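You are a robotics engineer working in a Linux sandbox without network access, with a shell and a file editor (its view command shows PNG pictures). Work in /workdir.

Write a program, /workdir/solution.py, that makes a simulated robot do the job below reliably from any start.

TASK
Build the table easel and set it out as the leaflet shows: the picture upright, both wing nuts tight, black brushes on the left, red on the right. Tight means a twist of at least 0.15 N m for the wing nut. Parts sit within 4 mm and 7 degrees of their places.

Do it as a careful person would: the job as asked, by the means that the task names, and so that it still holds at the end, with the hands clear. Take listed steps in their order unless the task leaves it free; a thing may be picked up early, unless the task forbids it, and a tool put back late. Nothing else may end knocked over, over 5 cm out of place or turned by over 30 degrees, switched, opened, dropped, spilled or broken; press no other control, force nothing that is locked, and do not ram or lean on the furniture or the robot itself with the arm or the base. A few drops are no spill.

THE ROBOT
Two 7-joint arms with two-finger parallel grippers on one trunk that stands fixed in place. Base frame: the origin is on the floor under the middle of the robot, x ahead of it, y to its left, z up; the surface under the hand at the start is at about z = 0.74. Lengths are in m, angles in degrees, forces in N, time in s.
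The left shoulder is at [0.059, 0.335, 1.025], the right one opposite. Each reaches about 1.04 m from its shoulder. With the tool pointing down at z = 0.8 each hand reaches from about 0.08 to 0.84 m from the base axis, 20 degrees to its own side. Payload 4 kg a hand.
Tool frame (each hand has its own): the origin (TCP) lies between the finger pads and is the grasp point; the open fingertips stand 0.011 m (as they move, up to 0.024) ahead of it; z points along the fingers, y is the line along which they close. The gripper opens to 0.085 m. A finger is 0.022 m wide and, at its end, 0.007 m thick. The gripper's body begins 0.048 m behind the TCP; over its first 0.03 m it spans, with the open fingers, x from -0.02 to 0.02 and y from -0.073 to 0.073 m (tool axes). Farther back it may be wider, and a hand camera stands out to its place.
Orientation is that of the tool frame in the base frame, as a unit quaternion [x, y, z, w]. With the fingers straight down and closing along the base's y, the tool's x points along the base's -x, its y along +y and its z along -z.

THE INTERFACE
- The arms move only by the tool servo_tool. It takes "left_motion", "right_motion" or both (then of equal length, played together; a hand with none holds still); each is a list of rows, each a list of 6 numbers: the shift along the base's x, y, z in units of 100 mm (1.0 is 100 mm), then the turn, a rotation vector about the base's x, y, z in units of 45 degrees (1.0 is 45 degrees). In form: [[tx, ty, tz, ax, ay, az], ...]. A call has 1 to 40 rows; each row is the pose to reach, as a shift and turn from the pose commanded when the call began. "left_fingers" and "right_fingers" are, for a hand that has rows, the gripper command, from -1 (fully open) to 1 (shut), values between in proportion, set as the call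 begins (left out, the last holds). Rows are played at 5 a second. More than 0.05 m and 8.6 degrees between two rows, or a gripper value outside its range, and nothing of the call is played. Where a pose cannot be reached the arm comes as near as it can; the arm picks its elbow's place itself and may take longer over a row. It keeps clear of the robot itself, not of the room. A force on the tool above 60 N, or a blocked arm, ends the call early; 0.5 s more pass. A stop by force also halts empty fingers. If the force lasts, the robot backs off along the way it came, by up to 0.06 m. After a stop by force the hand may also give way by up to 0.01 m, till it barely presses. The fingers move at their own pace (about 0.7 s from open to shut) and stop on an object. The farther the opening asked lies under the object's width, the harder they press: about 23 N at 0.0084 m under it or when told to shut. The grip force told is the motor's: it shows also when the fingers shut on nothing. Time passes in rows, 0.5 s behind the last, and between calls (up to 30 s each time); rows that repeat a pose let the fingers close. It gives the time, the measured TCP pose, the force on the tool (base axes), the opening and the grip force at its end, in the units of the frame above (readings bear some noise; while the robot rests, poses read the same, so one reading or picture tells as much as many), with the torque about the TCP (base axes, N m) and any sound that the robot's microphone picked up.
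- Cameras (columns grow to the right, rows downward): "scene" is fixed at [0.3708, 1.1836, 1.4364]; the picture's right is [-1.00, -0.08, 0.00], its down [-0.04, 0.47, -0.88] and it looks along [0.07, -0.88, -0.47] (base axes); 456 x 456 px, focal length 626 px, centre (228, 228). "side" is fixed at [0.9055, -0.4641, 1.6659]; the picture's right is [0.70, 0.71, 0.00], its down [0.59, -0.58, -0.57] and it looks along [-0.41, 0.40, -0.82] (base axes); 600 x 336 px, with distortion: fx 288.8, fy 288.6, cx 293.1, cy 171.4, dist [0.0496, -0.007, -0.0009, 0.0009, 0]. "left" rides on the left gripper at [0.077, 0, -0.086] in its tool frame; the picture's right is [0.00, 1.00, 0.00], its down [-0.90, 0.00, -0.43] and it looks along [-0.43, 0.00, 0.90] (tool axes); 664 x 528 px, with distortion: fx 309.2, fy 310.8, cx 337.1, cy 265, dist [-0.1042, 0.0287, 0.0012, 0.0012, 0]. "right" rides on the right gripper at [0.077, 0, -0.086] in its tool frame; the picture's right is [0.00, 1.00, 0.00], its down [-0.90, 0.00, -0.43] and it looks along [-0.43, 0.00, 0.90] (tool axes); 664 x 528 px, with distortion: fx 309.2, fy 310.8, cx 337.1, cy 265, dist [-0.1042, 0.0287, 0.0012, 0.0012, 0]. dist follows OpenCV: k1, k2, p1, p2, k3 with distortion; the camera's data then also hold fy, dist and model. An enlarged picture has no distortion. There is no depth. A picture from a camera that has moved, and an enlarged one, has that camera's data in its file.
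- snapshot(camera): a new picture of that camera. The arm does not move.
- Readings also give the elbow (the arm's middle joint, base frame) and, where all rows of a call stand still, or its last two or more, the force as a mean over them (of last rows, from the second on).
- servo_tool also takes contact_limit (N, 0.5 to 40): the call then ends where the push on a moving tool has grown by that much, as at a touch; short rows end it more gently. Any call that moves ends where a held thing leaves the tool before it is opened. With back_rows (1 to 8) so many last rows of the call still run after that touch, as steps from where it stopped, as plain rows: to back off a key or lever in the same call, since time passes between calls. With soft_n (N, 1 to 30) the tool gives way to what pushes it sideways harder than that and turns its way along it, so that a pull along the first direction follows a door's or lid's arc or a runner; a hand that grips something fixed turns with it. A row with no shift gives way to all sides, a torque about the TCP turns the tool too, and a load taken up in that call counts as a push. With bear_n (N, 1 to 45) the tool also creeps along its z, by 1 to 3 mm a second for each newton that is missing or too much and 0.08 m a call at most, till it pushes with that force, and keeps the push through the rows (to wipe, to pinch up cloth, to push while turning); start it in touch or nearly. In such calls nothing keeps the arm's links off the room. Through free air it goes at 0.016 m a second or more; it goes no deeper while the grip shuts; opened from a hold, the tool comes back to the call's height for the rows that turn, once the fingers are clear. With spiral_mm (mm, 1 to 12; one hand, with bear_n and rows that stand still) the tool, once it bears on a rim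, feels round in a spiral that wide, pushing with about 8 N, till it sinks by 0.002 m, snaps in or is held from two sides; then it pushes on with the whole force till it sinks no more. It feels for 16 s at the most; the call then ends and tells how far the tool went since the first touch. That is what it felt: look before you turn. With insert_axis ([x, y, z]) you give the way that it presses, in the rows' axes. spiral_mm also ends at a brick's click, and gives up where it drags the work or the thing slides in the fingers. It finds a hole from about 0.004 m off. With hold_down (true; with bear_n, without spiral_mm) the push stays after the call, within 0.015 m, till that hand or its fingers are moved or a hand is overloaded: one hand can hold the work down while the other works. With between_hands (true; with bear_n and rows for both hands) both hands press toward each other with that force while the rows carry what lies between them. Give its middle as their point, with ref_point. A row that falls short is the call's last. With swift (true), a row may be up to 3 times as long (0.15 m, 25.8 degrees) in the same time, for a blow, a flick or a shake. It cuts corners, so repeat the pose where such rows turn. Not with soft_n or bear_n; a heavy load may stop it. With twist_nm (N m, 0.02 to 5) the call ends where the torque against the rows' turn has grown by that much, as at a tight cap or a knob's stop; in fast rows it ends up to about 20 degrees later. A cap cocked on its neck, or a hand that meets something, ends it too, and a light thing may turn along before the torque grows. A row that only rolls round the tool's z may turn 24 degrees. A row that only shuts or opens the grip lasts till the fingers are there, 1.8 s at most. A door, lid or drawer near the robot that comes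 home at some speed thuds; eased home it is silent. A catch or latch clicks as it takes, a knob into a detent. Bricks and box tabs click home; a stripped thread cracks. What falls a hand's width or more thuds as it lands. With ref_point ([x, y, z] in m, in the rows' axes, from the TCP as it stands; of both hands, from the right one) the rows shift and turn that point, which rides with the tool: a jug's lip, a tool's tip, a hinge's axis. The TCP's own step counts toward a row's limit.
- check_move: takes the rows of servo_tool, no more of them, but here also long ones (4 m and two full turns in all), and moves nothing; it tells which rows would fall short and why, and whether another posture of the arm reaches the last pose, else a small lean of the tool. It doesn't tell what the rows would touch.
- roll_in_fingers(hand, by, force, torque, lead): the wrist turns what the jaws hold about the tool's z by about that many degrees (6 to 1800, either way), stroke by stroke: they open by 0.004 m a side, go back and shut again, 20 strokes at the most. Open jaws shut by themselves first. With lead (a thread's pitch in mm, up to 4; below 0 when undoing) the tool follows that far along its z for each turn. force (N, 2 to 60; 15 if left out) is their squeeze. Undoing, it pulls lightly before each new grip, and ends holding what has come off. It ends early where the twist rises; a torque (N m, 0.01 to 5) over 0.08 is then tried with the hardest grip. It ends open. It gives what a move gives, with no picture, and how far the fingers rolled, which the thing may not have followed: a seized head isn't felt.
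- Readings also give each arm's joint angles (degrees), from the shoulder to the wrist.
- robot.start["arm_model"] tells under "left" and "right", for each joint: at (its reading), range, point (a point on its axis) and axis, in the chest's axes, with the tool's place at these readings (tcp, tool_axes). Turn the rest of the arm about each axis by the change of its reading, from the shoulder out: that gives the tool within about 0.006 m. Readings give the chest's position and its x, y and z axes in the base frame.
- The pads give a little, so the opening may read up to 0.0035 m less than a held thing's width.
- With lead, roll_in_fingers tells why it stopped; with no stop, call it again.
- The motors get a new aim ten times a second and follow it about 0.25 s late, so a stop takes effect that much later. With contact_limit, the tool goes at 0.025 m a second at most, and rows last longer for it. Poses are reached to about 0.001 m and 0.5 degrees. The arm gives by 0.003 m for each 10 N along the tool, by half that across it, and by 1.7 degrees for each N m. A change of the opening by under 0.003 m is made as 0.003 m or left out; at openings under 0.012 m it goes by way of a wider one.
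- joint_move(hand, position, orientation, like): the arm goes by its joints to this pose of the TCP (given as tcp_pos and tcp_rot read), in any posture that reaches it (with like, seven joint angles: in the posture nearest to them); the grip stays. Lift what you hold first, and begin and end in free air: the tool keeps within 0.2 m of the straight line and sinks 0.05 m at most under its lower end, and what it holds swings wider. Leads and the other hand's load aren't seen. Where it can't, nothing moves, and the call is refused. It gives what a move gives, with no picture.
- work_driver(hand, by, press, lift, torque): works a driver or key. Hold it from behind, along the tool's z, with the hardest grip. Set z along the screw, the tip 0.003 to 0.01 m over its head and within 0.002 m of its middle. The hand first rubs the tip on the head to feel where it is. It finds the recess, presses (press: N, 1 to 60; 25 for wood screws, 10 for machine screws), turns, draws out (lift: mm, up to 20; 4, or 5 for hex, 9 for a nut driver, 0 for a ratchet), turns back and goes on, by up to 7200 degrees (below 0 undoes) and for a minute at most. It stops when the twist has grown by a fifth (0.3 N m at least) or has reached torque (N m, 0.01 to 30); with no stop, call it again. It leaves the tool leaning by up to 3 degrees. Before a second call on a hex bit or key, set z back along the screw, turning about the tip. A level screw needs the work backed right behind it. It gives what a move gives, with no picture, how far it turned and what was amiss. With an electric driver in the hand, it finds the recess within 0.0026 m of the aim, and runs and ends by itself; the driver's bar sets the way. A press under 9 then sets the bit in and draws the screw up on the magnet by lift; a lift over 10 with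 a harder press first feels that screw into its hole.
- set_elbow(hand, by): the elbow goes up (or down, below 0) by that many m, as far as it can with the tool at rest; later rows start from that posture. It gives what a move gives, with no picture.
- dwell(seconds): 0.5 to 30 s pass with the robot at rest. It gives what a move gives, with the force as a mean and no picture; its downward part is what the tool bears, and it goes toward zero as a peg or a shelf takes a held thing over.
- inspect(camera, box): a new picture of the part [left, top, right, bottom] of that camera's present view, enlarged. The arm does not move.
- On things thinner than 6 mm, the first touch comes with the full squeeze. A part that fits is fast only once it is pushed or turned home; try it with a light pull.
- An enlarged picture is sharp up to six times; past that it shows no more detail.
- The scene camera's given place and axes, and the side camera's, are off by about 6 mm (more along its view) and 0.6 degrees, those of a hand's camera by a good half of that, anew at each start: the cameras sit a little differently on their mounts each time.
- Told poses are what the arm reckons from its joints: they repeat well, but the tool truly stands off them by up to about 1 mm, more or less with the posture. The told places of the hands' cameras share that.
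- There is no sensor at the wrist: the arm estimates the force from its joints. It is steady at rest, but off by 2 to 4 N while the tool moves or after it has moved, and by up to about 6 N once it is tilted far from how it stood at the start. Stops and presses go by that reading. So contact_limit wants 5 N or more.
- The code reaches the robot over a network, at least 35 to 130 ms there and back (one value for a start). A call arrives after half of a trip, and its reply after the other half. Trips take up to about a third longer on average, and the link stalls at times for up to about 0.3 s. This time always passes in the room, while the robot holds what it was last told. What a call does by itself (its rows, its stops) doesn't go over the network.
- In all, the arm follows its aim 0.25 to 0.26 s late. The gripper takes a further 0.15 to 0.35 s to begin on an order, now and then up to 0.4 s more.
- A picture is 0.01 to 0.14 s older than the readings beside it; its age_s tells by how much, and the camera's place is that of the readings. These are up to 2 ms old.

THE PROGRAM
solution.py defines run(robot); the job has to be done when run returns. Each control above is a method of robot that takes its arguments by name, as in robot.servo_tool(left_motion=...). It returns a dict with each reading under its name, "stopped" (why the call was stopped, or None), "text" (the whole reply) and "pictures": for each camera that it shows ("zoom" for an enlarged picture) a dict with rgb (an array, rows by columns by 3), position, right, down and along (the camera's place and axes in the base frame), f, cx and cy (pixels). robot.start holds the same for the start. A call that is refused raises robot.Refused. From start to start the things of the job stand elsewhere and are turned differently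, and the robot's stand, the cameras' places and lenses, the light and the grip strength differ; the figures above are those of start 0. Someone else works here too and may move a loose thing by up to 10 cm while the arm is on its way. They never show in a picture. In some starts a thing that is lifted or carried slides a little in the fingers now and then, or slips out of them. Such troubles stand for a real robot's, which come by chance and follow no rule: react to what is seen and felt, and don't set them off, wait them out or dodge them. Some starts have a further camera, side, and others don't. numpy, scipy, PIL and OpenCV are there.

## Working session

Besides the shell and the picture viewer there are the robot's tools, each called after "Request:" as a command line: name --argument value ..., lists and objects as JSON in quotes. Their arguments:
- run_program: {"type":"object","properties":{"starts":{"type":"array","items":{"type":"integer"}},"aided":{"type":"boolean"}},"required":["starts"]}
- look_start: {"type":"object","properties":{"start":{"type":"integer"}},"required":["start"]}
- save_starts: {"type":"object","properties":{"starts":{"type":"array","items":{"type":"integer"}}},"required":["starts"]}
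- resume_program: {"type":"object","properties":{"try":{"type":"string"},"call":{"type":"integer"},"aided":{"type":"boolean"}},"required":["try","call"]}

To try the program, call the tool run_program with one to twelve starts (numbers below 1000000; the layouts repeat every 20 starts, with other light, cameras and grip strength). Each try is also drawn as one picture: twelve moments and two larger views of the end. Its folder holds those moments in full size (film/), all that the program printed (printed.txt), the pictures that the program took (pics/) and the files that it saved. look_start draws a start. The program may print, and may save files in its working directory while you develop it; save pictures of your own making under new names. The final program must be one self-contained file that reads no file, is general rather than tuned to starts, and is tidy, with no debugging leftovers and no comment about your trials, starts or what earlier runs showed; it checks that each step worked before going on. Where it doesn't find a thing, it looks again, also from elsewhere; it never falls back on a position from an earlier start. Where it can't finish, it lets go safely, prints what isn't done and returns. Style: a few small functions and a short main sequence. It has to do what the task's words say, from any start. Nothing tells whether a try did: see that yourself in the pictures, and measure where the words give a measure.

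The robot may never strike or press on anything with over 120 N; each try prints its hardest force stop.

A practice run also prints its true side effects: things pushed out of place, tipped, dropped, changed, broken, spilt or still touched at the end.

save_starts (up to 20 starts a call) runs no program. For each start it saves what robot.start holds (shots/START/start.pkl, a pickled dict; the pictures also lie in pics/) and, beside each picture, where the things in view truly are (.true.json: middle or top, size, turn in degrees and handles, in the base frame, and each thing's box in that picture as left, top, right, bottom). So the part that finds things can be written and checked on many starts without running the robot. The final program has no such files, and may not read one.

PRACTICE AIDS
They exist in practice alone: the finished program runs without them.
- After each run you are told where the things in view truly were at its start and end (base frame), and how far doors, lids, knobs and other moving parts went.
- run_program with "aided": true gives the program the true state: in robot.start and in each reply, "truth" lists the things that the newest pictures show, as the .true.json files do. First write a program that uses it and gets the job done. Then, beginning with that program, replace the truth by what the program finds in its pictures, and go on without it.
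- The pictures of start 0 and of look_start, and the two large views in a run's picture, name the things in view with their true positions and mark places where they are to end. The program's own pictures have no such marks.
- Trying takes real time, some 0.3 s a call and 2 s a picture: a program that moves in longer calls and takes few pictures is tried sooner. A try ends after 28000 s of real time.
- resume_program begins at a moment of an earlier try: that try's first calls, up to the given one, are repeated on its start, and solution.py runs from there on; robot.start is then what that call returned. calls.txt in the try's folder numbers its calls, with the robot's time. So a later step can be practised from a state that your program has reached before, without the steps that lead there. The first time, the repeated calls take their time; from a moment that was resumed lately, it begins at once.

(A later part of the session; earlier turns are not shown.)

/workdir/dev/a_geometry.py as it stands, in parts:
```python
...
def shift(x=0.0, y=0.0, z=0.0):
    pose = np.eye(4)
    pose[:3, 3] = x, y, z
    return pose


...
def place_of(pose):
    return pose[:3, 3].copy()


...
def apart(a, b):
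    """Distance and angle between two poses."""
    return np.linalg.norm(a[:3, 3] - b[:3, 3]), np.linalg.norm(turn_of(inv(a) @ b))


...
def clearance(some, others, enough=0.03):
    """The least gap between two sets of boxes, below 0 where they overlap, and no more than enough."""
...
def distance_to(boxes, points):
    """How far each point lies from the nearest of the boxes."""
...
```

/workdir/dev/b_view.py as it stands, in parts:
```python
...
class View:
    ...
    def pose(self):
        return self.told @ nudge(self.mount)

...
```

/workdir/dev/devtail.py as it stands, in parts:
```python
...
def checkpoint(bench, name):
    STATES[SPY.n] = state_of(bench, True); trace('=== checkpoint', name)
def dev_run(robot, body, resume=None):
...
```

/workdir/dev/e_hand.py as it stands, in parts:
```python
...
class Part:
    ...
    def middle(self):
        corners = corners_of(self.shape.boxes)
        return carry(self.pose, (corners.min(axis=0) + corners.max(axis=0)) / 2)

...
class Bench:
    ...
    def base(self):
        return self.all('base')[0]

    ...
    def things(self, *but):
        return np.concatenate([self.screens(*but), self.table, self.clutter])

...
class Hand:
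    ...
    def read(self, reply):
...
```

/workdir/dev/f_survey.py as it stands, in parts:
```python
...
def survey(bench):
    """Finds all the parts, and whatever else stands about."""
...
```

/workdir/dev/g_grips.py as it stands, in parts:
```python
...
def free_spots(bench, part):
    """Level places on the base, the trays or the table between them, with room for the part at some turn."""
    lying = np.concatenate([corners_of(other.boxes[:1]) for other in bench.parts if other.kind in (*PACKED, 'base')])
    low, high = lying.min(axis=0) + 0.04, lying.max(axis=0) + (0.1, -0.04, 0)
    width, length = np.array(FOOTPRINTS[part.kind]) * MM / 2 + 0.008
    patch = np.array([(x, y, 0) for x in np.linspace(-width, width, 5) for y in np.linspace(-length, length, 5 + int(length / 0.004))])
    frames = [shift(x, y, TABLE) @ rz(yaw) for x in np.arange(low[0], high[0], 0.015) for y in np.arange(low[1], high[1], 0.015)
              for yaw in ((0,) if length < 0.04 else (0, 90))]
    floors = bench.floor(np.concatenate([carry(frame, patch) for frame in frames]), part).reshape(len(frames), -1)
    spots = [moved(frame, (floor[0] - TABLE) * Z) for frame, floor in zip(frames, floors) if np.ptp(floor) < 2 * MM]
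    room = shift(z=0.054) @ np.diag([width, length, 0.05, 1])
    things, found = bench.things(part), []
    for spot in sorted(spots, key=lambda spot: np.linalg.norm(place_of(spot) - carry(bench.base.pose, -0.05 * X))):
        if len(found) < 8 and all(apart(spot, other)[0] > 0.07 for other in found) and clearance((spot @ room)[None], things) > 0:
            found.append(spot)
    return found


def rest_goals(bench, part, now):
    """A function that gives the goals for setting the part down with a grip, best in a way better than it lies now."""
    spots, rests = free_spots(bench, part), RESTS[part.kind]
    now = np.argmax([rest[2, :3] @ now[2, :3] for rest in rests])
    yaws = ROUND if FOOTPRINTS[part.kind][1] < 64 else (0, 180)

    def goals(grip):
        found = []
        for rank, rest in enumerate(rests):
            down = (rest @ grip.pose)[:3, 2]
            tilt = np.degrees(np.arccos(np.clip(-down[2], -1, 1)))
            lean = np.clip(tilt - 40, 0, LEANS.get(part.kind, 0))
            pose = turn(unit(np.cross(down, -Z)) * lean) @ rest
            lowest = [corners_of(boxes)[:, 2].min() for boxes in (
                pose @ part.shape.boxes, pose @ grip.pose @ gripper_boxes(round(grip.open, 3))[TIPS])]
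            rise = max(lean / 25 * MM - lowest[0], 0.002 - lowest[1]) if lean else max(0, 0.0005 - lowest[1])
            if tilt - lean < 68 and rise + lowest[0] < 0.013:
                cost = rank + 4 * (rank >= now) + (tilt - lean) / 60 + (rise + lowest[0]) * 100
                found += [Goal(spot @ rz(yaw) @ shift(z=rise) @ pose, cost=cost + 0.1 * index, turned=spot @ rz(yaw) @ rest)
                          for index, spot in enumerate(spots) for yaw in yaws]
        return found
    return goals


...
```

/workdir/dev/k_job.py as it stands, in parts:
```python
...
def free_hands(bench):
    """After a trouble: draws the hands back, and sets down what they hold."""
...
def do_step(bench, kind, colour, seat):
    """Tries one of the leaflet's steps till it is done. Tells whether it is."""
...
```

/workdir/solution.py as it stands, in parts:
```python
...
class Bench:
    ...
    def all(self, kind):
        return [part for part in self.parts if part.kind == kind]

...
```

```bash
cd /workdir; cat dev/devtail.py dev/main.py dev/offsim.py dev/fake.py dev/plantest.py dev/build.sh dev/log.sh dev/show.py
```

```text
import pickle, time, re
np.set_printoptions(precision=2, suppress=True, linewidth=200)
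def fmt(v):
    if isinstance(v, np.ndarray) and v.shape == (4, 4):
        return '<%s|%s>' % (' '.join('%.1f' % x for x in v[:3, 3] * 1000), ' '.join('%.1f' % x for x in turn_of(v)))
    if isinstance(v, (float, np.floating)): return '%.3g' % v
    return str(v)
class Spy:
    def __init__(self, robot):
        self.r = robot; self.n = 0; self.t = robot.start.get('time', 0); self.views = []
        self.start = robot.start; self.Refused = robot.Refused; self.last = robot.start
    def odd(self, name, text):
        text = text.replace('the force on the tool changed by as much as was asked', 'TOUCH').replace("; the commanded pose now lies on the row's line, as far along as the tool got", '')
        trace('  *', name, text[:400])
    def __getattr__(self, name):
        def call(**kw):
            r = getattr(self.r, name)(**kw); self.n += 1; self.t = r.get('time', self.t)
            if 'time' in r: self.last = r
            odd = [l for l in r.get('text', '').split('\n') if l.strip() and not re.match(r'(time|left_|right_|chest|picture|Picture|\w+ joints allow)', l.strip())]
            if odd and name not in ('snapshot', 'inspect'): self.odd(name, ' / '.join(odd))
            return r
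        return call
SPY = None
LOGF = []
STIFF = []
def trace(*a):
    LOGF.append('[%d %.0fs] ' % (SPY.n if SPY else 0, SPY.t if SPY else 0) + ' '.join(fmt(v) for v in a))
    if not SPY: print(LOGF[-1])
def state_of(bench, full=False):
    return dict(parts=[{k: v for k, v in vars(p).items() if k != 'shape'} for p in bench.parts], clutter=bench.clutter, strays=np.float32(bench.strays) if full else None,
                hands={s: dict(mount=h.mount.copy(), bias=h.bias, pose=h.pose, hold=h.hold, taken=h.taken, width=h.width, opening=h.opening, joints=h.joints,
                               load=bench.parts.index(h.load) if h.load else None) for s, h in bench.hands.items()})
def restore(bench, st):
    bench.parts = []
    for d in st['parts']:
        p = Part(d['kind'], d['pose']); vars(p).update(d); bench.parts.append(p); p.pose = p.pose.copy(); p.pose[:3, :3] = Rotation.from_matrix(p.pose[:3, :3]).as_matrix()
    bench.clutter = st['clutter']
    if st.get('strays') is not None: bench.strays = st['strays'].astype(float)
    for s, d in st['hands'].items():
        h = bench.hands[s]; h.mount[:] = d['mount']; h.bias, h.pose, h.hold = d['bias'], d['pose'], d['hold']
        h.taken = d.get('taken'); h.width = d.get('width', 0)
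        h.load = bench.parts[d['load']] if d['load'] is not None else None
STATES = {}
LOOKS = []
_look = Hand.look
def look(self, *a, **k):
    v = _look(self, *a, **k)
    LOOKS.append(dict(n=SPY.n, side=self.side, screens=v.screens, state=state_of(self.bench)))
    return v
Hand.look = look
def checkpoint(bench, name):
    STATES[SPY.n] = state_of(bench, True); trace('=== checkpoint', name)
def dev_run(robot, body, resume=None):
    global SPY
    SPY = Spy(robot)
    if resume:
        old = pickle.load(open('/workdir/runs/%s/dev.pkl' % resume[0], 'rb'))
        SPY.start = {**old['start'], **{k: v for k, v in robot.start.items() if k != 'pictures'}}
        SPY.start['pictures'] = old['start']['pictures']; SPY.start['arm_model'] = old['start']['arm_model']; SPY.n = resume[1]
        STATES.update({k: v for k, v in old['states'].items() if k <= resume[1]})
    t0 = time.time()
    try:
        bench = Bench(SPY)
        if resume: restore(bench, old['states'][resume[-1]]); STATES[resume[1]] = old['states'][resume[-1]]
        body(bench)
    except Exception:
        import traceback; e = traceback.format_exc(); trace('EXC', ' < '.join(re.findall(r'line (\d+, in \w+)', e)[::-1][:6]), e.strip().split('\n')[-1]); print(LOGF[-1][-300:])
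    trace('real', time.time() - t0, 'cpu', time.process_time()); print(LOGF[-1])
    open('log.txt', 'w').write('\n'.join(LOGF) + '\n')
    pickle.dump(dict(start=SPY.start, states=STATES, looks=LOOKS, stiff=STIFF), open('dev.pkl', 'wb'))
SEATS=[('upright',0,FOOT@at(0,-60)),('upright',1,FOOT@at(0,60)),('peg',0,FOOT@at(-9,60,50)),('peg',1,FOOT@at(-9,-60,50)),('ledge',0,FOOT@at(-7,0,57)),('picture',0,FOOT@at(-15.5,0,73)),('clamp bar',0,FOOT@at(-7,0,178)),('head rail',0,FOOT@at(0,0,205)),('washer',0,FOOT@at(0,60,215)),('washer',1,FOOT@at(0,-60,215)),('palette',0,at(-64.2,0,18.4)),('brush',0,at(72,128.2,18.4)),('brush',2,at(18,128.2,18.4)),('brush',1,at(72,-128.2,18.4)),('brush',3,at(18,-128.2,18.4))]
def body(bench):
    if not bench.parts:
        survey(bench); checkpoint(bench,'survey')
    broken=False
    for k,(kind,i,seat) in enumerate(SEATS):
        p=bench.all(kind)[i]
        if p.seat is None and not (broken and k<8):
            p.start=p.pose
            if broken and kind=='washer': continue
            try: fit(bench,p,seat)
            except Trouble as e:
                trace('TROUBLE',kind,e); broken=True
                if kind=='washer' and bench.all('head rail')[0].seat is None: continue
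                for h in bench.hands.values():
                    h.pose=h.felt; h.go(moved(h.pose,(-.02,0,.05)))
                    if h.load:
                        l=h.load; h.look(); h.travel(l.start@inv(h.hold)@shift(z=-.002)); h.fingers(h.opening+.01); h.load=None; h.go(h.pose@shift(z=-.05))
def run(robot): dev_run(robot, body, RESUME)
RESUME=None
# offline kinematic run of the whole job: offsim.py [-v] n..
import sys; A=sys.argv[1:]; __name__='x'
exec(open('/workdir/dev/plantest.py').read()); exec(open('/workdir/dev/fake.py').read())
NUTS=pickle.load(open('/workdir/dev/nuts.pkl','rb')) if os.path.exists('/workdir/dev/nuts.pkl') else {}
Hand.look=_look; checkpoint=lambda *a:0; LOG=[]
def trace(*a):
    LOG.append(a)
    if '-v' in A and a[0] in ('plan','TROUBLE','hold','short','stroke'): print('  ',*map(fmt,a))
refine=lambda views,shape,pose,*a,**k:(pose,1.0); relocate=refine
View.__init__.__defaults__; _take=take
def take(hand,part,grip,then):
    _f=hand.fingers
    def f(o):
        if o==0: R.width[hand.side]=grip.width
        _f(o)
    hand.fingers=f
    try: _take(hand,part,grip,then)
    finally: del hand.fingers
    OUT.append('%s %s%.1f'%(part.kind[:3],hand.side[0],[l for l in LOG if l[0]=='plan' and len(l)>5 and l[5] is grip.pose][-1][2]))
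_drive=Hand.drive
def drive(self,*a):
    gap=self.gap_finder(); g=[]; R.watch=lambda s,T:g.append(gap(T)); _drive(self,*a); R.watch=None
    if min(g)<0.002: OUT.append('[gap %.0f]'%(min(g)*1000))
Hand.drive=drive
def world(n):
    b=make(n); T=truth(n); bar=T['easel clamp bar'][0]; rng=np.random.default_rng(n)
    if n in (1,5,6,17): b.all('clamp bar')[0].pose=shift(*bar[:2],.74+.005*(n==6))@rz(bar[3])@RESTS['clamp bar'][0]
    for p,c in zip(b.all('brush'),('black','red','black','red')): p.colour=c
    t=b.all('small tray')[0].pose
    for P in NUTS.get(n,{}).get('nuts') or [t@at(-120,40,6)@rz(rng.uniform(0,360))@RESTS['nut'][1],t@at(-60,-170,0)@rz(rng.uniform(0,360))@RESTS['nut'][2]]: b.parts.append(Part('nut',P))
    return b.parts,NUTS.get(n,{}).get('clutter',NO_BOXES)
if 'lib' not in A:
  for n in [int(a) for a in A if a[0]!='-']:
    R=Fake(n); b=Bench(R); b.parts,b.clutter=world(n); OUT=[]; t=time.time()
    for h in b.hands.values(): h.park()
    for kind,colour,seat in STEPS:
        k=len(LOG)
        try: ok=do_step(b,kind,colour,seat)
        except Trouble as e: ok=False; OUT.append('EXC '+str(e))
        OUT+=['T:'+str(l[2])[:30] for l in LOG[k:] if l[0]=='TROUBLE'][:2]
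        if not ok:
            OUT.append(kind+' FAIL'); p=[p for p in b.all(kind) if p.seat is None and p.colour==colour][0]; p.pose=seat_of(b,seat); p.seat=seat
            for h in b.hands.values(): h.load=None
    print(n,'cpu %.0f sim %.0f swing %.0f calls %d'%(time.time()-t,R.t,R.swing,R.n),' '.join(OUT),flush=True)
# offline stand-in for the robot: kinematics only
class Fake:
    class Refused(Exception): pass
    def __init__(self, n):
        self.start = pickle.load(open(f'/workdir/shots/{n}/start.pkl', 'rb')); self.now = {k: v for k, v in self.start.items() if k != 'pictures'}
        self.ch = {s: Chain(self.start, s) for s in SIDES}; self.q = {s: np.array(self.start[s + '_joint angles'], float) for s in SIDES}
        self.cmd = {s: self.ch[s].forward(self.q[s])[0][0] for s in SIDES}; self.t = 0; self.n = 0; self.bench = None; self.swing = 0; self.watch = None; self.width = {}
        for s in SIDES: self.put(s); self.start.update(self.now)
    def put(self, s):
        T = self.ch[s].forward(self.q[s])[0][0]
        self.now.update({s + '_tcp_pos': place_of(T), s + '_tcp_rot': Rotation.from_matrix(T[:3, :3]).as_quat(), s + '_joint angles': self.q[s].copy()})
        if self.watch: self.watch(s, T)
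    def reply(self, stop=None, **k): self.n += 1; return dict(self.now, stopped=stop, time=self.t, text='', **k)
    def servo_tool(self, **kw):
        for s in SIDES:
            rows = kw.get(s + '_motion')
            if rows is None: continue
            assert 1 <= len(rows) <= 40
            if s + '_fingers' in kw:
                o = (1 - kw[s + '_fingers']) / 2 * FULL_OPENING; self.now[s + '_opening'] = max(o, self.width.pop(s, 0)); self.t += .8
            c0 = last = self.cmd[s]
            for r in np.array(rows):
                T = shift(*place_of(c0) + r[:3] / 10) @ turn(r[3:] * 45) @ shift(*-place_of(c0)) @ c0
                d, a = apart(last, T); roll = abs(turn_of(inv(last) @ T)[2]) > .999 * a
                assert d < .0501 and a < (24.01 if roll else 8.61), (d, a)
                q, ok = self.ch[s].solve(T, self.q[s][None]); self.q[s] = q[0]; last = T; self.put(s); self.t += .2
                if not ok[0] or (abs(q[0]) > (175, 126, 175, 145, 175, 117, 175)).any(): print('   !! short', s, q[0])
            self.cmd[s] = last
        self.t += .6
        return self.reply()
    def joint_move(self, hand, position, orientation, like):
        q0 = self.q[hand]; d = abs(np.array(like) - q0).max(); self.t += 1 + d / 17; self.swing += 1 + d / 17
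        for q in np.linspace(q0, like, int(d / 4) + 2)[1:]: self.q[hand] = q; self.put(hand)
        self.cmd[hand] = self.ch[hand].forward(self.q[hand])[0][0]
        return self.reply()
    def pic(self, s):
        C = self.ch[s].forward(self.q[s])[0][0] @ CAMERA
        return dict(self.start['pictures'][s], rgb=np.zeros((528, 664, 3), np.uint8), position=place_of(C), right=C[:3, 0], down=C[:3, 1], along=C[:3, 2])
    def snapshot(self, camera): return self.reply(pictures={camera: self.pic(camera)})
    def inspect(self, camera, box): return self.reply(pictures={'zoom': self.pic(camera)})
exec(open('dev/tools.py').read())
def truth(n):
    T={}
    for f in glob.glob(f'shots/{n}/pics/*.true.json'):
        for t in json.load(open(f))['things']: T.setdefault(t['name'],set()).add((*t['centre'],t['yaw']+90))
    return {k:sorted(v) for k,v in T.items()}
def make(n):
    S=pickle.load(open(f'shots/{n}/start.pkl','rb')); b=Bench(types.SimpleNamespace(start=S)); T=truth(n)
    P=lambda k,i=0: shift(*T[k][i][:2],.74)@rz(T[k][i][3])
    b.parts.append(Part('base',P('easel base')))
    for kind,k in (('wood tray','easel ledge'),('small tray','four well china palette')):
        b.parts+=[Part(kind,P(k))]+[Part(nm,P(k)@pl) for nm,pl in PACKED[kind]]
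    for i in (0,1): b.parts.append(Part('pot',shift(*T['blue water pot'][i][:2],T['blue water pot'][i][2]-.021)))
    return b
SEATS=[('upright',0,FOOT@at(0,-60)),('upright',1,FOOT@at(0,60)),('peg',0,FOOT@at(-9,60,50)),('peg',1,FOOT@at(-9,-60,50)),('ledge',0,FOOT@at(-7,0,57)),('picture',0,FOOT@at(-15.5,0,73)),('clamp bar',0,FOOT@at(-7,0,178)),('head rail',0,FOOT@at(0,0,205)),('washer',0,FOOT@at(0,60,215)),('washer',1,FOOT@at(0,-60,215)),('palette',0,at(-64.2,0,18.4)),('pot',0,at(-62.2,112.2,18.4)),('pot',1,at(-62.2,-112.2,18.4)),('brush',0,at(72,128.2,18.4)),('brush',2,at(18,128.2,18.4)),('brush',1,at(72,-128.2,18.4)),('brush',3,at(18,-128.2,18.4))]
def desc(T):
    z=T[:3,2]; return 't%.0f>%.0f c%.0f'%(np.degrees(np.arccos(-z[2])),np.degrees(np.arctan2(-z[1],-z[0])),yaw_of(T@ry(180)))
if __name__=='__main__':
  for n in map(int,sys.argv[1:]):
    b=make(n); out=[]; log=[]; trace=lambda *a: log.append(a); t=time.time()
    for kind,i,seat in SEATS:
        p=b.all(kind)[i]; S=b.base.pose@seat
        try:
            h,g,tn=plan(b,p,S); goal=S@tn; poses=stations(p,g,goal); q,c=h.chain.best_posture(poses,h.joints); h.joints=h.chain.track(q,path_through(poses,.1,20))[0][0]
            out.append('%s %s %.1f %s/%s'%(kind[:4],h.side[0],log[-1][2],desc(p.pose@g.pose),desc(goal@g.pose)))
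        except Trouble: out.append(kind[:4]+' FAIL'); goal=S
        p.pose=S
    print(n,'%.0fs'%(time.time()-t),' | '.join(out))
#!/bin/bash
# dev build: sources + tracing harness + the given main
cd /workdir; cat dev/[a-z]_*.py dev/devtail.py ${1:-dev/main.py} > solution.py; python3 -c "import ast;ast.parse(open('solution.py').read())"; python3 -m pyflakes solution.py 2>/dev/null | grep -v "imported but\|redefinition" | head
#!/bin/bash
# log.sh run [pattern]: the run's log without the routine lines
grep -v "  upright <\|^ *[~^]*$\|^    " /workdir/runs/$1*/log.txt | grep -E "${2:-.}" | cut -c1-${W:-230}
# show.py run cols zoom kind[:i]|all n1 n2 ... : views with the model overlay, cropped about a part
exec(open('/workdir/dev/tools.py').read())
D=load_run(sys.argv[1]); cols=int(sys.argv[2]); size=int(sys.argv[3]); what=sys.argv[4]; ims=[]
for a in sys.argv[5:]:
    plain=a.endswith('p'); n=int(a.rstrip('p'))
    v=view_at(D,n); later=[l for l in D['looks'] if l['n']>n]
    b=bench_at(D,v.state); k=1
    if what!='all':
        kind,i,half=(what.split(':')+['0','40'])[:3] if what.count(':')<2 else what.split(':')
        p=b.all(kind)[int(i)]; c=v.project(corners_of(p.boxes).mean(0)[None])[0]; r=float(half)*MM*v.focal[0]/np.linalg.norm(corners_of(p.boxes).mean(0)-place_of(v.pose))
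        k=size/(2*r)
    else: k=size/v.size[0]
    k=min(k,8)
    im=cv2.resize(np.ascontiguousarray(v.rgb[:,:,::-1]),None,fx=k,fy=k,interpolation=cv2.INTER_CUBIC)
    if not plain:
      for p in b.parts:
        P,T=v.contour(p.shape,p.pose,b.screens(p))
        for u,w in v.project(carry(p.pose,P)): cv2.circle(im,(int(round(((u+.5)*k-.5)*16)),int(round(((w+.5)*k-.5)*16))),14,(255,0,255),-1,cv2.LINE_AA,4)
    if what!='all': im=cv2.getRectSubPix(im,(size,size),tuple(map(float,c*k)))
    cv2.putText(im,str(n),(4,14),0,.5,(0,255,255),1); ims.append(im)
sheet(ims,cols)
```

```bash
cd /workdir; python3 - <<'E'
import re
s=open('dev/g_grips.py').read()
old=s[s.index("    room = shift(z=0.054)"):s.index("def rest_goals")]
new='''    room, things = shift(z=0.054) @ np.diag([width, length, 0.05, 1]), bench.things(part)
    places = np.array([place_of(spot) for spot in spots]).reshape(-1, 3)
    costs = np.linalg.norm(places - (0.42, (part.middle[1] + bench.base.pose[1, 3]) / 2, TABLE), axis=1)
    costs += 5 * np.maximum(0, 0.11 - distance_to(things, places + 0.13 * Z))
    found = []
    for spot in (spots[index] for index in np.argsort(costs)):
        if len(found) < 8 and all(apart(spot, other)[0] > 0.05 for other in found) and clearance((spot @ room)[None], things) > 0:
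            found.append(spot)
    return found


'''
s=s.replace(old,new)
s=s.replace("    now = np.argmax([rest[2, :3] @ now[2, :3] for rest in rests])\n","    now = np.argmax([min(rest[2, :3] @ now[2, :3], 0.7) for rest in rests])\n")
open('dev/g_grips.py','w').write(s)
E
cat > dev/main.py <<'E'
def body(bench):
    if not bench.parts:
        survey(bench); checkpoint(bench,'survey')
    for h in bench.hands.values():
        if h.load: free_hands(bench)
    for kind,colour,seat in STEPS:
        if not any(p.seat is not None and np.allclose(p.seat,seat) for p in bench.parts):
            ok=do_step(bench,kind,colour,seat); checkpoint(bench,'done %s %s'%(kind,ok))
            if not ok: print('gave up at',kind); break
def run(robot): dev_run(robot, body, RESUME)
RESUME=None
E
dev/build.sh; timeout 500 python3 dev/offsim.py -v 0 2>&1 | grep -v "plan \(upr\|peg\|ledge\|pic\|clamp\|head\)" | cut -c1-200
```

```text
   hold 2.61 <45.0 138.3 80.3|113.4 113.4 -25.1> [0. 0. 0.] <-2.1 0.0 -4.5|-0.0 0.0 -0.0>
   hold 2.03 <-15.0 92.1 43.6|124.7 124.7 -5.4> [0. 0. 0.] <-0.4 0.0 -5.0|0.0 -0.0 0.0>
   plan washer 1.75 26 right <0.0 -6.1 23.6|-107.3 -107.3 -33.8> <0.0 0.0 0.0|0.0 0.0 -30.0>
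   plan washer 1.71 26 right <0.0 -6.1 23.6|-107.3 -107.3 -33.8> <0.0 0.0 0.0|0.0 0.0 -30.0>
   plan washer 1.49 26 right <0.0 -2.1 24.0|-116.4 -116.4 -20.5> <0.0 0.0 0.0|0.0 0.0 -30.0>
   plan nut inf 0
   plan nut inf 0
   plan nut 5.87 46 right <-17.8 -6.1 12.6|-132.5 -22.2 -101.7> <422.0 -165.0 746.0|0.0 0.0 90.0>
   plan nut 4.24 26 left <0.0 3.8 28.3|122.0 -122.0 10.7> <0.0 0.0 0.0|0.0 0.0 90.0>
   plan nut inf 0
   plan nut inf 0
   plan nut 4.81 26 right <-18.1 6.2 17.8|146.2 -24.5 84.4> <422.0 -180.0 746.0|0.0 0.0 120.0>
   plan nut 2.8 14 right <0.0 -3.3 29.1|-116.4 -116.4 -20.5> <0.0 0.0 0.0|0.0 0.0 -30.0>
   plan palette 0.837 7 right <0.0 -0.0 24.4|127.3 127.3 -0.0> <0.0 0.0 0.0|0.0 0.0 0.0>
   plan pot 1.92 26 right <-0.0 -0.0 37.7|155.9 90.0 -0.0> <0.0 0.0 0.0|0.0 0.0 0.0>
   plan pot 1.41 26 right <-2.4 -4.2 40.3|-142.5 -82.3 -31.6> <0.0 0.0 0.0|0.0 0.0 0.0>
   plan pot 1.68 26 right <-0.0 -0.0 37.7|173.9 46.6 -0.0> <0.0 0.0 0.0|0.0 0.0 0.0>
   plan brush 3 26 left <-8.1 4.7 108.4|35.9 134.1 -13.8> <0.0 0.0 0.0|0.0 0.0 0.0>
   plan brush 4.13 18 right <-8.9 0.0 105.2|0.0 122.0 0.0> <0.0 0.0 0.0|0.0 0.0 0.0>
   plan brush 2.56 13 right <-9.3 0.0 108.4|0.0 138.0 0.0> <0.0 0.0 0.0|0.0 0.0 30.0>
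   plan brush 0.856 18 right <-8.2 4.7 107.0|33.9 126.4 -15.8> <0.0 0.0 0.0|0.0 0.0 60.0>
   plan brush 1.06 26 right <-9.3 0.0 108.4|0.0 138.0 0.0> <0.0 0.0 0.0|0.0 0.0 30.0>
   plan brush 0.466 22 right <-8.2 4.7 107.0|33.9 126.4 -15.8> <0.0 0.0 0.0|0.0 0.0 0.0>
0 cpu 47 sim 756 swing 45 calls 483 upr l1.5 upr l1.9 peg r2.3 peg r2.0 led l2.8 pic l0.2 cla l1.0 hea l1.2 was r1.7 was r1.5 nut r5.9 nut l4.2 nut r4.8 nut r2.8 pal r0.8 pot r1.4 pot r1.7 bru l3.0 br
```

Request:
run_program --starts '[0,12,5]'

```text
start 0: the program ran to its end; ended at 174 s after 91 calls; force stops 1, the hardest at 63 N; side effects: te upright1 is still touched; picture: runs/023_start0/film.png
truly, at the start (base frame, m): easel base middle [0.531, 0.049, 0.77], turned -86.0 degrees; easel upright middle [0.656, 0.425, 0.859], turned -89.0 degrees; ledge peg middle [0.484, -0.165, 0.761], turned -90.0 degrees; steel washer middle [0.48, -0.265, 0.756], turned -90.0 degrees; blue water pot middle [0.358, -0.309, 0.761], turned 43.0 degrees; easel upright middle [0.657, 0.305, 0.859], turned -89.0 degrees; ledge peg middle [0.484, -0.215, 0.761], turned -90.0 degrees; steel washer middle [0.48, -0.315, 0.756], turned -90.0 degrees; blue water pot middle [0.731, -0.359, 0.761], turned 106.0 degrees; easel ledge middle [0.549, 0.364, 0.757], turned -89.0 degrees; painted landscape block middle [0.604, 0.364, 0.798], turned -89.0 degrees; easel clamp bar middle [0.484, 0.363, 0.758], turned -89.0 degrees; easel head rail middle [0.421, 0.362, 0.758], turned -89.0 degrees; four well china palette middle [0.541, -0.24, 0.754], turned -90.0 degrees; black mop paintbrush middle [0.658, -0.165, 0.83], turned -90.0 degrees; black mop paintbrush middle [0.658, -0.265, 0.83],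 turned -90.0 degrees
truly, at the end (base frame, m): easel base middle [0.507, -0.055, 0.77], turned -94.0 degrees; easel upright middle [0.577, -0.12, 0.875], turned -94.0 degrees; ledge peg middle [0.475, -0.243, 0.761], turned -95.0 degrees; steel washer middle [0.464, -0.342, 0.756], turned -94.0 degrees; blue water pot middle [0.349, -0.312, 0.761], turned 30.0 degrees; easel upright middle [0.563, 0.216, 0.866], turned -89.0 degrees; ledge peg middle [0.472, -0.293, 0.761], turned -95.0 degrees; steel washer middle [0.461, -0.391, 0.756], turned -94.0 degrees; blue water pot middle [0.731, -0.359, 0.761], turned 106.0 degrees; easel ledge middle [0.487, 0.22, 0.757], turned -89.0 degrees; painted landscape block middle [0.543, 0.226, 0.798], turned -89.0 degrees; easel clamp bar middle [0.422, 0.222, 0.758], turned -89.0 degrees; easel head rail middle [0.359, 0.219, 0.758], turned -89.0 degrees; four well china palette middle [0.527, -0.32, 0.754], turned -94.0 degrees; black mop paintbrush middle [0.651, -0.26, 0.83], turned -95.0 degrees; black mop paintbrush middle [0.643, -0.359, 0.83], turned -94.0 degrees
1 174s] EXC 960, in drive < 948, in travel < 1839, in set_down < 1926, in free_hands < 1946, in do_step < 2027, in body <run_path>.Trouble: stopped in row 10 (left hand): the force on the tool passed its limit at 63 N (the readings are from after the stop); the commanded pose is now the measured one
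[91 174s] real 181 cpu 38.5

start 12: the program ran to its end; ended at 1076 s after 647 calls; force stops 0; side effects: none; picture: runs/023_start12/film.png
truly, at the start (base frame, m): easel base middle [0.382, -0.093, 0.77], turned -94.0 degrees; easel upright middle [0.504, 0.261, 0.859], turned -89.0 degrees; ledge peg middle [0.317, -0.314, 0.761], turned -92.0 degrees; steel washer middle [0.31, -0.413, 0.756], turned -92.0 degrees; blue water pot middle [0.599, -0.435, 0.761], turned 174.0 degrees; easel upright middle [0.507, 0.141, 0.859], turned -89.0 degrees; ledge peg middle [0.316, -0.364, 0.761], turned -92.0 degrees; steel washer middle [0.309, -0.463, 0.756], turned -92.0 degrees; blue water pot middle [0.699, -0.085, 0.761], turned -24.0 degrees; easel ledge middle [0.398, 0.198, 0.757], turned -89.0 degrees; painted landscape block middle [0.453, 0.2, 0.798], turned -89.0 degrees; easel clamp bar middle [0.333, 0.197, 0.758], turned -89.0 degrees; easel head rail middle [0.27, 0.196, 0.758], turned -89.0 degrees; four well china palette middle [0.372, -0.39, 0.754], turned -92.0 degrees; black mop paintbrush middle [0.491, -0.319, 0.83], turned -92.0 degrees; black mop paintbrush middle [0.488, -0.419, 0.83], turned -92.0 degrees
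truly, at the end (base frame, m): easel base middle [0.382, -0.093, 0.77], turned -94.0 degrees; easel upright middle [0.452, -0.157, 0.875], turned -94.0 degrees; ledge peg middle [0.444, -0.037, 0.815], turned -95.0 degrees; steel washer middle [0.556, -0.186, 0.748], turned -125.0 degrees; blue water pot middle [0.599, -0.435, 0.761], turned 174.0 degrees; easel upright middle [0.461, -0.038, 0.875], turned -94.0 degrees; ledge peg middle [0.435, -0.157, 0.815], turned -94.0 degrees; steel washer middle [0.483, -0.039, 0.976], turned -94.0 degrees; blue water pot middle [0.699, -0.085, 0.761], turned -24.0 degrees; easel ledge middle [0.441, -0.097, 0.833], turned -94.0 degrees; painted landscape block middle [0.445, -0.096, 0.891], turned -94.0 degrees; easel clamp bar middle [0.465, -0.098, 0.944], turned -95.0 degrees; easel head rail middle [0.478, -0.099, 0.97], turned -95.0 degrees; four well china palette middle [0.372, -0.39, 0.754], turned -92.0 degrees; black mop paintbrush middle [0.491, -0.319, 0.83], turned -92.0 degrees; black mop paintbrush middle [0.488, -0.419, 0.83], turned -92.0 degrees
gave up at washer
[647 1076s] real 1.6e+03 cpu 94.6

start 5: the program ran to its end; ended at 705 s after 406 calls; force stops 0; side effects: none; picture: runs/023_start5/film.png
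truly, at the start (base frame, m): easel base middle [0.461, -0.004, 0.77], turned -91.0 degrees; easel upright middle [0.563, 0.368, 0.859], turned -87.0 degrees; ledge peg middle [0.384, -0.215, 0.761], turned -90.0 degrees; steel washer middle [0.38, -0.315, 0.756], turned -90.0 degrees; blue water pot middle [0.628, -0.307, 0.761], turned 36.0 degrees; easel upright middle [0.569, 0.248, 0.859], turned -87.0 degrees; ledge peg middle [0.384, -0.265, 0.761], turned -90.0 degrees; steel washer middle [0.38, -0.365, 0.756], turned -90.0 degrees; blue water pot middle [0.477, -0.543, 0.761], turned 23.0 degrees; easel ledge middle [0.458, 0.302, 0.757], turned -87.0 degrees; painted landscape block middle [0.513, 0.305, 0.798], turned -87.0 degrees; easel clamp bar middle [0.733, 0.119, 0.747], turned 57.0 degrees; easel head rail middle [0.33, 0.295, 0.758], turned -87.0 degrees; four well china palette middle [0.441, -0.29, 0.754], turned -90.0 degrees; black mop paintbrush middle [0.558, -0.215, 0.83], turned -90.0 degrees; black mop paintbrush middle [0.558, -0.315, 0.83], turned -90.0 degrees
truly, at the end (base frame, m): easel base middle [0.465, -0.004, 0.77], turned -90.0 degrees; easel upright middle [0.539, -0.065, 0.875], turned -90.0 degrees; ledge peg middle [0.523, 0.055, 0.815], turned -100.0 degrees; steel washer middle [0.562, -0.066, 0.976], turned -89.0 degrees; blue water pot middle [0.628, -0.307, 0.761], turned 36.0 degrees; easel upright middle [0.54, 0.055, 0.875], turned -90.0 degrees; ledge peg middle [0.522, -0.065, 0.815], turned -90.0 degrees; steel washer middle [0.562, 0.054, 0.976], turned -112.0 degrees; blue water pot middle [0.477, -0.543, 0.761], turned 23.0 degrees; easel ledge middle [0.524, -0.004, 0.833], turned -90.0 degrees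; painted landscape block middle [0.528, -0.003, 0.891], turned -90.0 degrees; easel clamp bar middle [0.548, -0.006, 0.944], turned -90.0 degrees; easel head rail middle [0.561, -0.006, 0.97], turned -90.0 degrees; four well china palette middle [0.441, -0.29, 0.754], turned -90.0 degrees; black mop paintbrush middle [0.558, -0.215, 0.83], turned -90.0 degrees; black mop paintbrush middle [0.558, -0.315, 0.83], turned -90.0 degrees
gave up at nut
[406 705s] real 853 cpu 107
```

```bash
cd /workdir; ls runs | tail -4; dev/log.sh 023_start0 | tail -50
```

```text
022_start6
023_start0
023_start12
023_start5
[55 99s]   rectangle <390.0 -238.0 740.0|0.0 0.0 0.0> 0.231
[57 104s] small tray <540.7 -238.7 740.0|0.0 -0.0 0.2> 0.984
[57 104s] packed peg <0.2 0.1 0.0|0.0 -0.0 -0.1> 0.824
[57 104s] packed peg <-0.0 -0.1 0.0|0.0 -0.0 -1.2> 0.842
[57 104s] packed washer <-0.1 -0.1 0.0|0.0 -0.0 -0.0> 0.942
[57 104s] packed washer <-0.0 -0.2 -0.0|-0.0 -0.0 0.0> 0.923
[57 104s] packed palette <-0.1 0.2 0.0|-0.0 -0.4 0.0> 0.789
[57 104s] packed brush <0.9 0.1 -0.0|-0.0 0.0 0.0> 1
[57 104s] black [28. 26. 22.]
[57 104s] packed brush <0.9 -0.2 -0.0|-0.0 0.1 0.0> 1
[57 104s] red [95. 27. 21.]
[57 104s] packed brush <1.0 -0.4 -0.0|-0.0 0.1 0.0> 1
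[57 104s] black [27. 26. 22.]
[57 104s] packed brush <1.0 -0.9 -0.0|-0.2 0.2 0.0> 0.974
[57 104s] red [104.  30.  25.]
[57 104s] === checkpoint survey
[57 104s] plan upright 1.62 26 left <-8.3 -0.0 164.4|-0.0 150.0 0.0> <0.0 0.0 0.0|0.0 0.0 0.0>
[57 104s] plan upright 1.62 26 left <-8.3 0.0 164.4|173.9 -0.0 46.6> <0.0 0.0 0.0|0.0 0.0 0.0>
[61 122s]   group upright 1 inf <0.1 -0.1 0.1|-0.0 -0.1 -0.0> 1
[64 126s] gripped 18.1 18 [-1.6 -1.2 -0.6]
[66 128s] held upright <0.1 0.0 -0.7|-0.0 -0.5 -0.0> 1
[67 134s] === checkpoint hover upright
[68 134s] held upright <0.1 0.1 -0.5|-0.1 -0.4 -0.0> 1
[68 134s]   group base 1 inf <-0.8 -0.3 0.6|-0.1 0.2 -0.2> 0.871
[68 134s]   group base 1 0.085 <-0.0 -0.0 0.1|-0.1 -0.2 0.0> 0.734
[68 134s] off <1.7 0.7 41.3|0.1 -0.1 0.1>
[70 136s] held upright <0.1 0.0 -0.6|0.0 -0.5 -0.1> 0.976
[70 136s]   group base 1 0.085 <-0.0 -0.2 -0.2|-0.2 -0.1 -0.0> 0.779
[70 136s] off <0.5 0.9 37.3|0.3 0.0 0.2>
[72 137s] held upright <0.1 -0.0 -0.7|-0.0 -0.5 0.0> 1
[72 137s]   group base 1 0.085 <0.1 0.1 -0.0|-0.1 -0.2 0.0> 0.8
[72 137s] off <-0.0 -0.3 34.0|-0.1 0.3 -0.0>
[73 141s] feed 23.5 None [-1.82 -1.04 -1.57] <-0.6 -0.3 23.5|-0.1 0.1 -0.0>
[74 144s] feed 4.68 None [-0.32 -2.23 -2.42] <0.3 -0.2 4.7|-0.1 -0.3 -0.0>
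[75 147s]   * servo_tool stopped in row 14 (left hand): TOUCH
[75 147s] feed 0.18 stop [-0.85 -0.92 -1.29] <0.5 -0.4 0.2|-0.0 -0.1 -0.1>
[78 150s]   group base 2 inf <-0.6 0.4 0.6|0.2 -0.1 -0.2> 0.821
[78 150s] seated upright <1.0 -1.3 -0.2|-0.3 -0.3 1.0> 0.806
[78 150s] === checkpoint done upright True
[78 150s] plan upright 1.58 26 left <-8.3 0.0 139.4|173.9 -0.0 46.6> <0.0 0.0 0.0|0.0 0.0 0.0>
[81 156s]   group upright 1 inf <-0.2 0.2 0.1|0.1 0.0 0.1> 1
[84 161s] gripped 18.1 18 [-1.3 -1.  -0.5]
[86 163s] held upright <-0.4 -0.0 0.9|0.2 0.7 0.1> 0.49 <6.6 0.1 -2.2|0.2 -5.0 0.1> 0.677
[89 168s] short <597.4 113.6 941.0|-175.2 -6.1 -37.2> <598.8 110.8 952.5|-175.0 -6.2 -38.2> [ 26.6  28.5  -3.6  92.5  23.8  40.3 -49.3] [ 23.91  26.67  -6.83  89.45  22.54  45.76 -46.68]
[89 168s] TROUBLE upright the arm fell short
[90 169s] plan upright 1.82 8 left <-12.9 0.1 133.5|171.5 0.1 53.9> <308.2 225.7 749.0|0.0 90.0 0.0>
[91 174s]   * servo_tool stops so far: 1, the hardest at 63 N / stopped in row 10 (left hand): the force on the tool passed its limit at 63 N (the readings are from after the stop); the commanded pose is now the measured one
[91 174s] short <435.2 225.8 816.6|169.1 0.4 -61.5> <497.7 218.6 906.3|168.0 1.5 -52.3> [  1.6  52.8 -15.   61.4  -0.2  99.4 -15.2] None
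[91 174s] EXC 960, in drive < 948, in travel < 1839, in set_down < 1926, in free_hands < 1946, in do_step < 2027, in body <run_path>.Trouble: stopped in row 10 (left hand): the force on the tool passed its limit at 63 N (the readi
[91 174s] real 181 cpu 38.5
```

View /workdir/runs/023_start0/film.png

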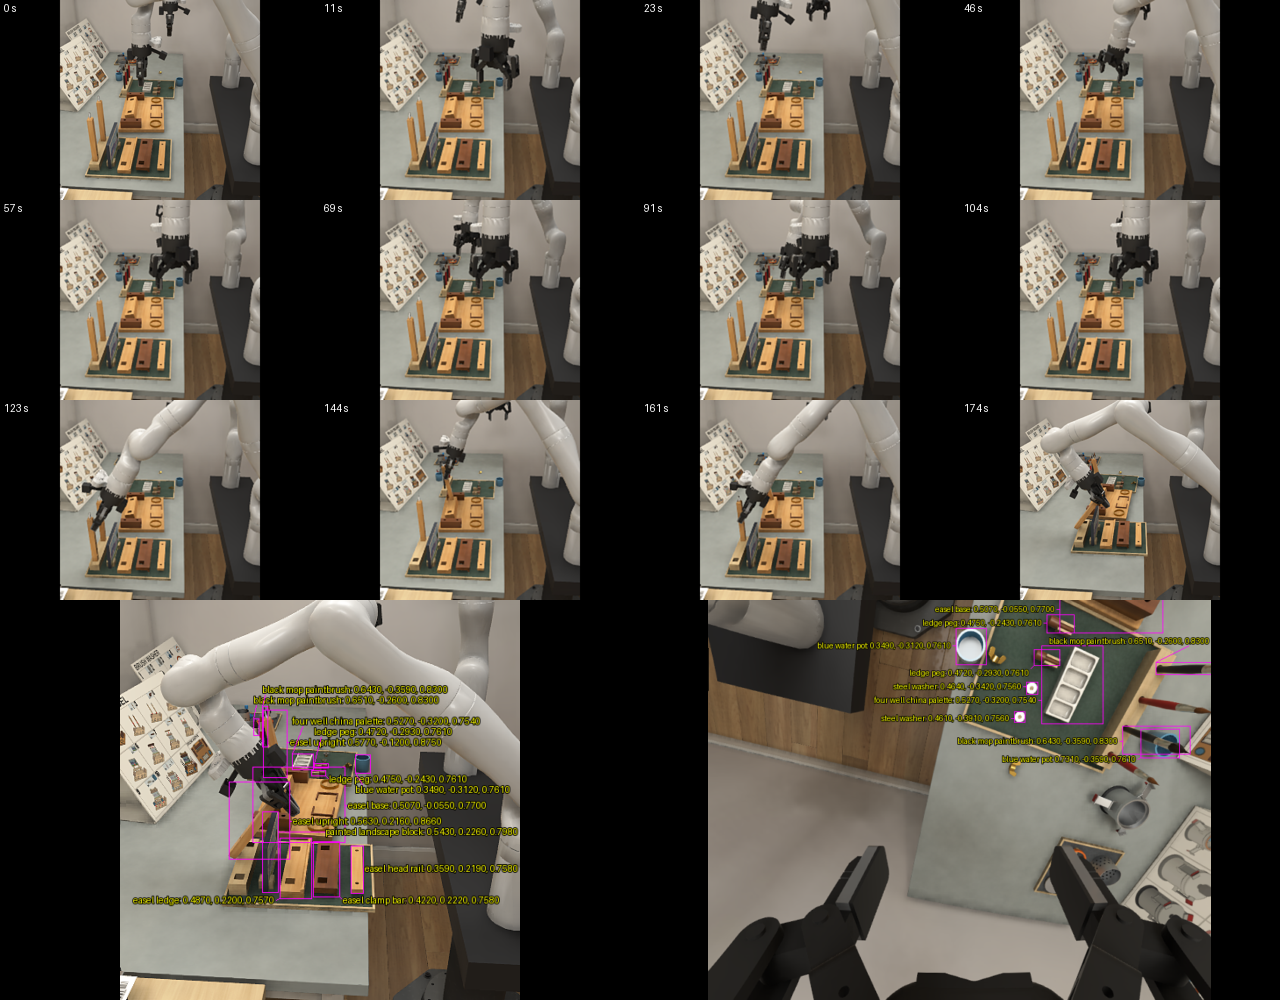

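```bash
cd /workdir; cat dev/tools.py | head -120; python3 dev/show.py 023_start0 2 560 all 81 86 && ls runs/023_start0/ runs/023_start0/film; sed -n 80,92p runs/023_start0/calls.txt | cut -c1-300
```

```text
import sys, pickle, glob, os
for f in sorted(glob.glob('/workdir/dev/[a-z]_*.py')):
    exec(compile(open(f).read(),f,'exec'))
exec(open('/workdir/dev/devtail.py').read())
np.set_printoptions(precision=2, suppress=True, linewidth=200)
def draw(view, items, k=1, img=None):
    im = cv2.resize(np.ascontiguousarray(view.rgb[:,:,::-1]),None,fx=k,fy=k,interpolation=cv2.INTER_CUBIC) if img is None else img
    for shape,pose in items:
        P,T=view.contour(shape,pose)
        for u,v in view.project(carry(pose,P)):
            cv2.circle(im,(int(round(((u+.5)*k-.5)*16)),int(round(((v+.5)*k-.5)*16))),16,(255,0,255),-1,cv2.LINE_AA,4)
    return im
def sheet(ims, cols, w=None, out='/tmp/a.png'):
    if w: ims=[cv2.resize(i,(w,int(i.shape[0]*w/i.shape[1])),interpolation=cv2.INTER_AREA) for i in ims]
    w=max(i.shape[1] for i in ims); h=max(i.shape[0] for i in ims); rows=(len(ims)+cols-1)//cols
    M=np.zeros((rows*h,cols*w,3),np.uint8)
    for i,im in enumerate(ims): M[(i//cols)*h:(i//cols)*h+im.shape[0],(i%cols)*w:(i%cols)*w+im.shape[1]]=im
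    cv2.imwrite(out,M)
def ortho(view, frame, xr, yr, res):
    xs=np.arange(xr[1],xr[0],-res); ys=np.arange(yr[1],yr[0],-res)
    G=np.stack(np.meshgrid(xs,ys,indexing='ij'),-1); G=np.concatenate([G,np.zeros_like(G[...,:1])],-1)*MM
    im=np.ascontiguousarray(view.sample(view.rgb,view.project(carry(frame,G)))[:,:,::-1])
    for x in np.arange(np.ceil(xr[0]/20)*20,xr[1],20):
        r=min(im.shape[0]-1,int((xr[1]-x)/res)); im[r,::4]=(255,255,0); cv2.putText(im,f'{x:.0f}',(0,r),0,.35,(255,0,0))
    for y in np.arange(np.ceil(yr[0]/20)*20,yr[1],20):
        c=min(im.shape[1]-1,int((yr[1]-y)/res)); im[::4,c]=(255,255,0); cv2.putText(im,f'{y:.0f}',(c,10),0,.35,(255,0,0))
    return im
def fit_dims(views, build, par, free, mounts=(), reaches=(5,4,3,2,1.5,1,1,.7,.7), per_view=0.0, quiet=False):
    """build(par)->[(shape,pose)]; free names; mounts: arrays adjusted in place; per_view: sigma mm of own camera offsets"""
    par=dict(par); base=[v.mount for v in views]; own=np.zeros((len(views),6))
    m0=[m.copy() for m in mounts]
    def setx(x):
        p=dict(par); p.update(zip(free,x[:len(free)])); k=len(free)
        for m in mounts: m[:]=x[k:k+6]; k+=6
        for i,v in enumerate(views): v.mount=base[i]+(x[k+6*i:k+6*i+6] if per_view else 0)
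        return p
    x=np.r_[[par[k] for k in free],*mounts,own.ravel() if per_view else []]
    w0=np.r_[[1/20]*len(free),*[[1/4]*3+[1/.5]*3]*len(mounts),([1/per_view]*3+[1/(per_view*.15)]*3)*len(views) if per_view else []]
    x0=x.copy()
    for reach in reaches:
        items=build(setx(x)); M=[]
        for vi,v in enumerate(views):
            for ii,(s,T) in enumerate(items):
                P,D=v.contour(s,T,np.concatenate([NO_BOXES]+[T2@s2.boxes for jj,(s2,T2) in enumerate(items) if jj!=ii])); A=s.contour(carry(inv(T),place_of(v.pose)))[0]; idx=np.array([np.abs(A-p_).sum(1).argmin() for p_ in P],int)
                if len(P)==0: continue
                px,n,sc=v.trace(T,P,D); off,st=v.find_edges(px,n,np.maximum(reach*sc,2))
                ok=st>0.05
                M.append((vi,ii,idx[ok],(px+n*off[:,None])[ok],n[ok],sc[ok]))
        def res(x,items=None,only=None,r0=None):
            p=setx(x); items=items or build(p); out=[]
            for j,(vi,ii,idx,q,n,sc) in enumerate(M):
                if only is not None and vi!=only: out.append(r0[j]); continue
                s,T=items[ii]; v=views[vi]
                P=s.contour(carry(inv(T),place_of(v.pose)))[0][idx]
                out.append(((v.project(carry(T,P))-q)*n).sum(1)/sc)
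            return out
        R0=res(x); r=np.concatenate(R0); nf=len(free); nm=nf+6*len(mounts)
        J=np.stack([(np.concatenate(res(x+1e-3*np.eye(len(x))[k],None if k<nf else items,(k-nm)//6 if k>=nm else None,R0))-r)/1e-3 for k in range(len(x))],1)
        d=np.zeros(len(x))
        for it in range(12):
            e=r+J@d; c=max(reach*(0.6 if it<4 else .25),.2); w=1/(1+(e/c)**2)**2/0.3**2
            d=np.linalg.solve(J.T@(J*w[:,None])+np.diag(w0**2),-J.T@(w*r)-w0**2*(x-x0))
        x=x+d
    p=setx(x); e=r+J@d
    if not quiet:
        print('n',len(e),'inl',np.mean(abs(e)<.3).round(2),'med',np.median(abs(e)).round(3)); print({k:round(float(p[k]),2) for k in free}); print(*mounts)
    fit_dims.own=x[nm:].reshape(-1,6)
    for i,v in enumerate(views): v.mount=base[i]
    return p
def tool_of(rd,s):
    T=shift(*rd[s+'_tcp_pos']); T[:3,:3]=Rotation.from_quat(rd[s+'_tcp_rot']).as_matrix(); return T
import json
CAMT=shift(.077,0,-.086)@turn([-19.93,-19.93,88.4])
def from_run(run,n,mount):
    j=json.load(open(f'/workdir/runs/{run}/pics/{n}.json')); j['rgb']=cv2.imread(f'/workdir/runs/{run}/pics/{n}.png')[:,:,::-1]
    return View(j,mount)
def hit(v,px,frame):
    o=carry(inv(frame),place_of(v.pose)); d=v.rays(px)@frame[:3,:3]
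    return (o+d*(-o[2]/d[:,2:]))*1000

def draw_boxes(view,boxes,im,k=1,col=(0,255,0)):
    C=corners_of(boxes).reshape(-1,8,3)
    for c in C:
        for a in range(8):
            for b in (1,2,4):
                if a&b: continue
                P=np.linspace(c[a],c[a|b],8)
                if carry(inv(view.pose),P)[:,2].min()<0.01: continue
                cv2.polylines(im,[((view.project(P)+.5)*k).astype(np.int32)],False,col,1,cv2.LINE_AA)
    return im
import types
def load_run(run):
    d=(glob.glob(f'/workdir/runs/{run}') or sorted(glob.glob(f'/workdir/runs/{run}*')))[0]; D=pickle.load(open(d+'/dev.pkl','rb')); D['dir']=d
    return D
def bench_at(D,st):
    b=Bench(types.SimpleNamespace(start=D['start'])); restore(b,st)
    for s,h in b.hands.items():
        h.opening=st['hands'][s]['opening']; h.joints=st['hands'][s]['joints']; h.told=h.pose@inv(h.bias)
    return b
def view_at(D,n,mount=None):
    l=[l for l in D['looks'] if l['n']==n][0]
    f=sorted(glob.glob(D['dir']+'/pics/*.png'),key=lambda f:int(f.split('/')[-1].split('_')[0]))[-len(D['looks']):][[l['n'] for l in D['looks']].index(n)]; j=json.load(open(f[:-3]+'json')); j['rgb']=cv2.imread(f)[:,:,::-1]
    v=View(j,l['state']['hands'][l['side']]['mount'] if mount is None else mount,l['screens']); v.side=l['side']; v.n=n; v.state=l['state']
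    return v
def views_of(D):
    st=D['states'][max(D['states'])] if D['states'] else D['looks'][-1]['state']
    return [view_at(D,l['n'],st['hands'][l['side']]['mount']) for l in D['looks']]
runs/023_start0/:
calls.txt
dev.pkl
film
film.png
log.txt
pics
printed.txt
solution.py

runs/023_start0/film:
00_0s.png
01_11s.png
02_23s.png
03_46s.png
04_57s.png
05_69s.png
06_91s.png
07_104s.png
08_123s.png
09_144s.png
10_161s.png
11_174s.png
80 156.2 s servo_tool
81 156.3 s inspect
82 157.6 s servo_tool
83 159.5 s servo_tool
84 160.7 s servo_tool
85 162.7 s servo_tool
86 162.7 s inspect
87 165.4 s joint_move
88 166.4 s servo_tool
89 167.6 s servo_tool
90 169.2 s servo_tool
91 173.7 s servo_tool
```

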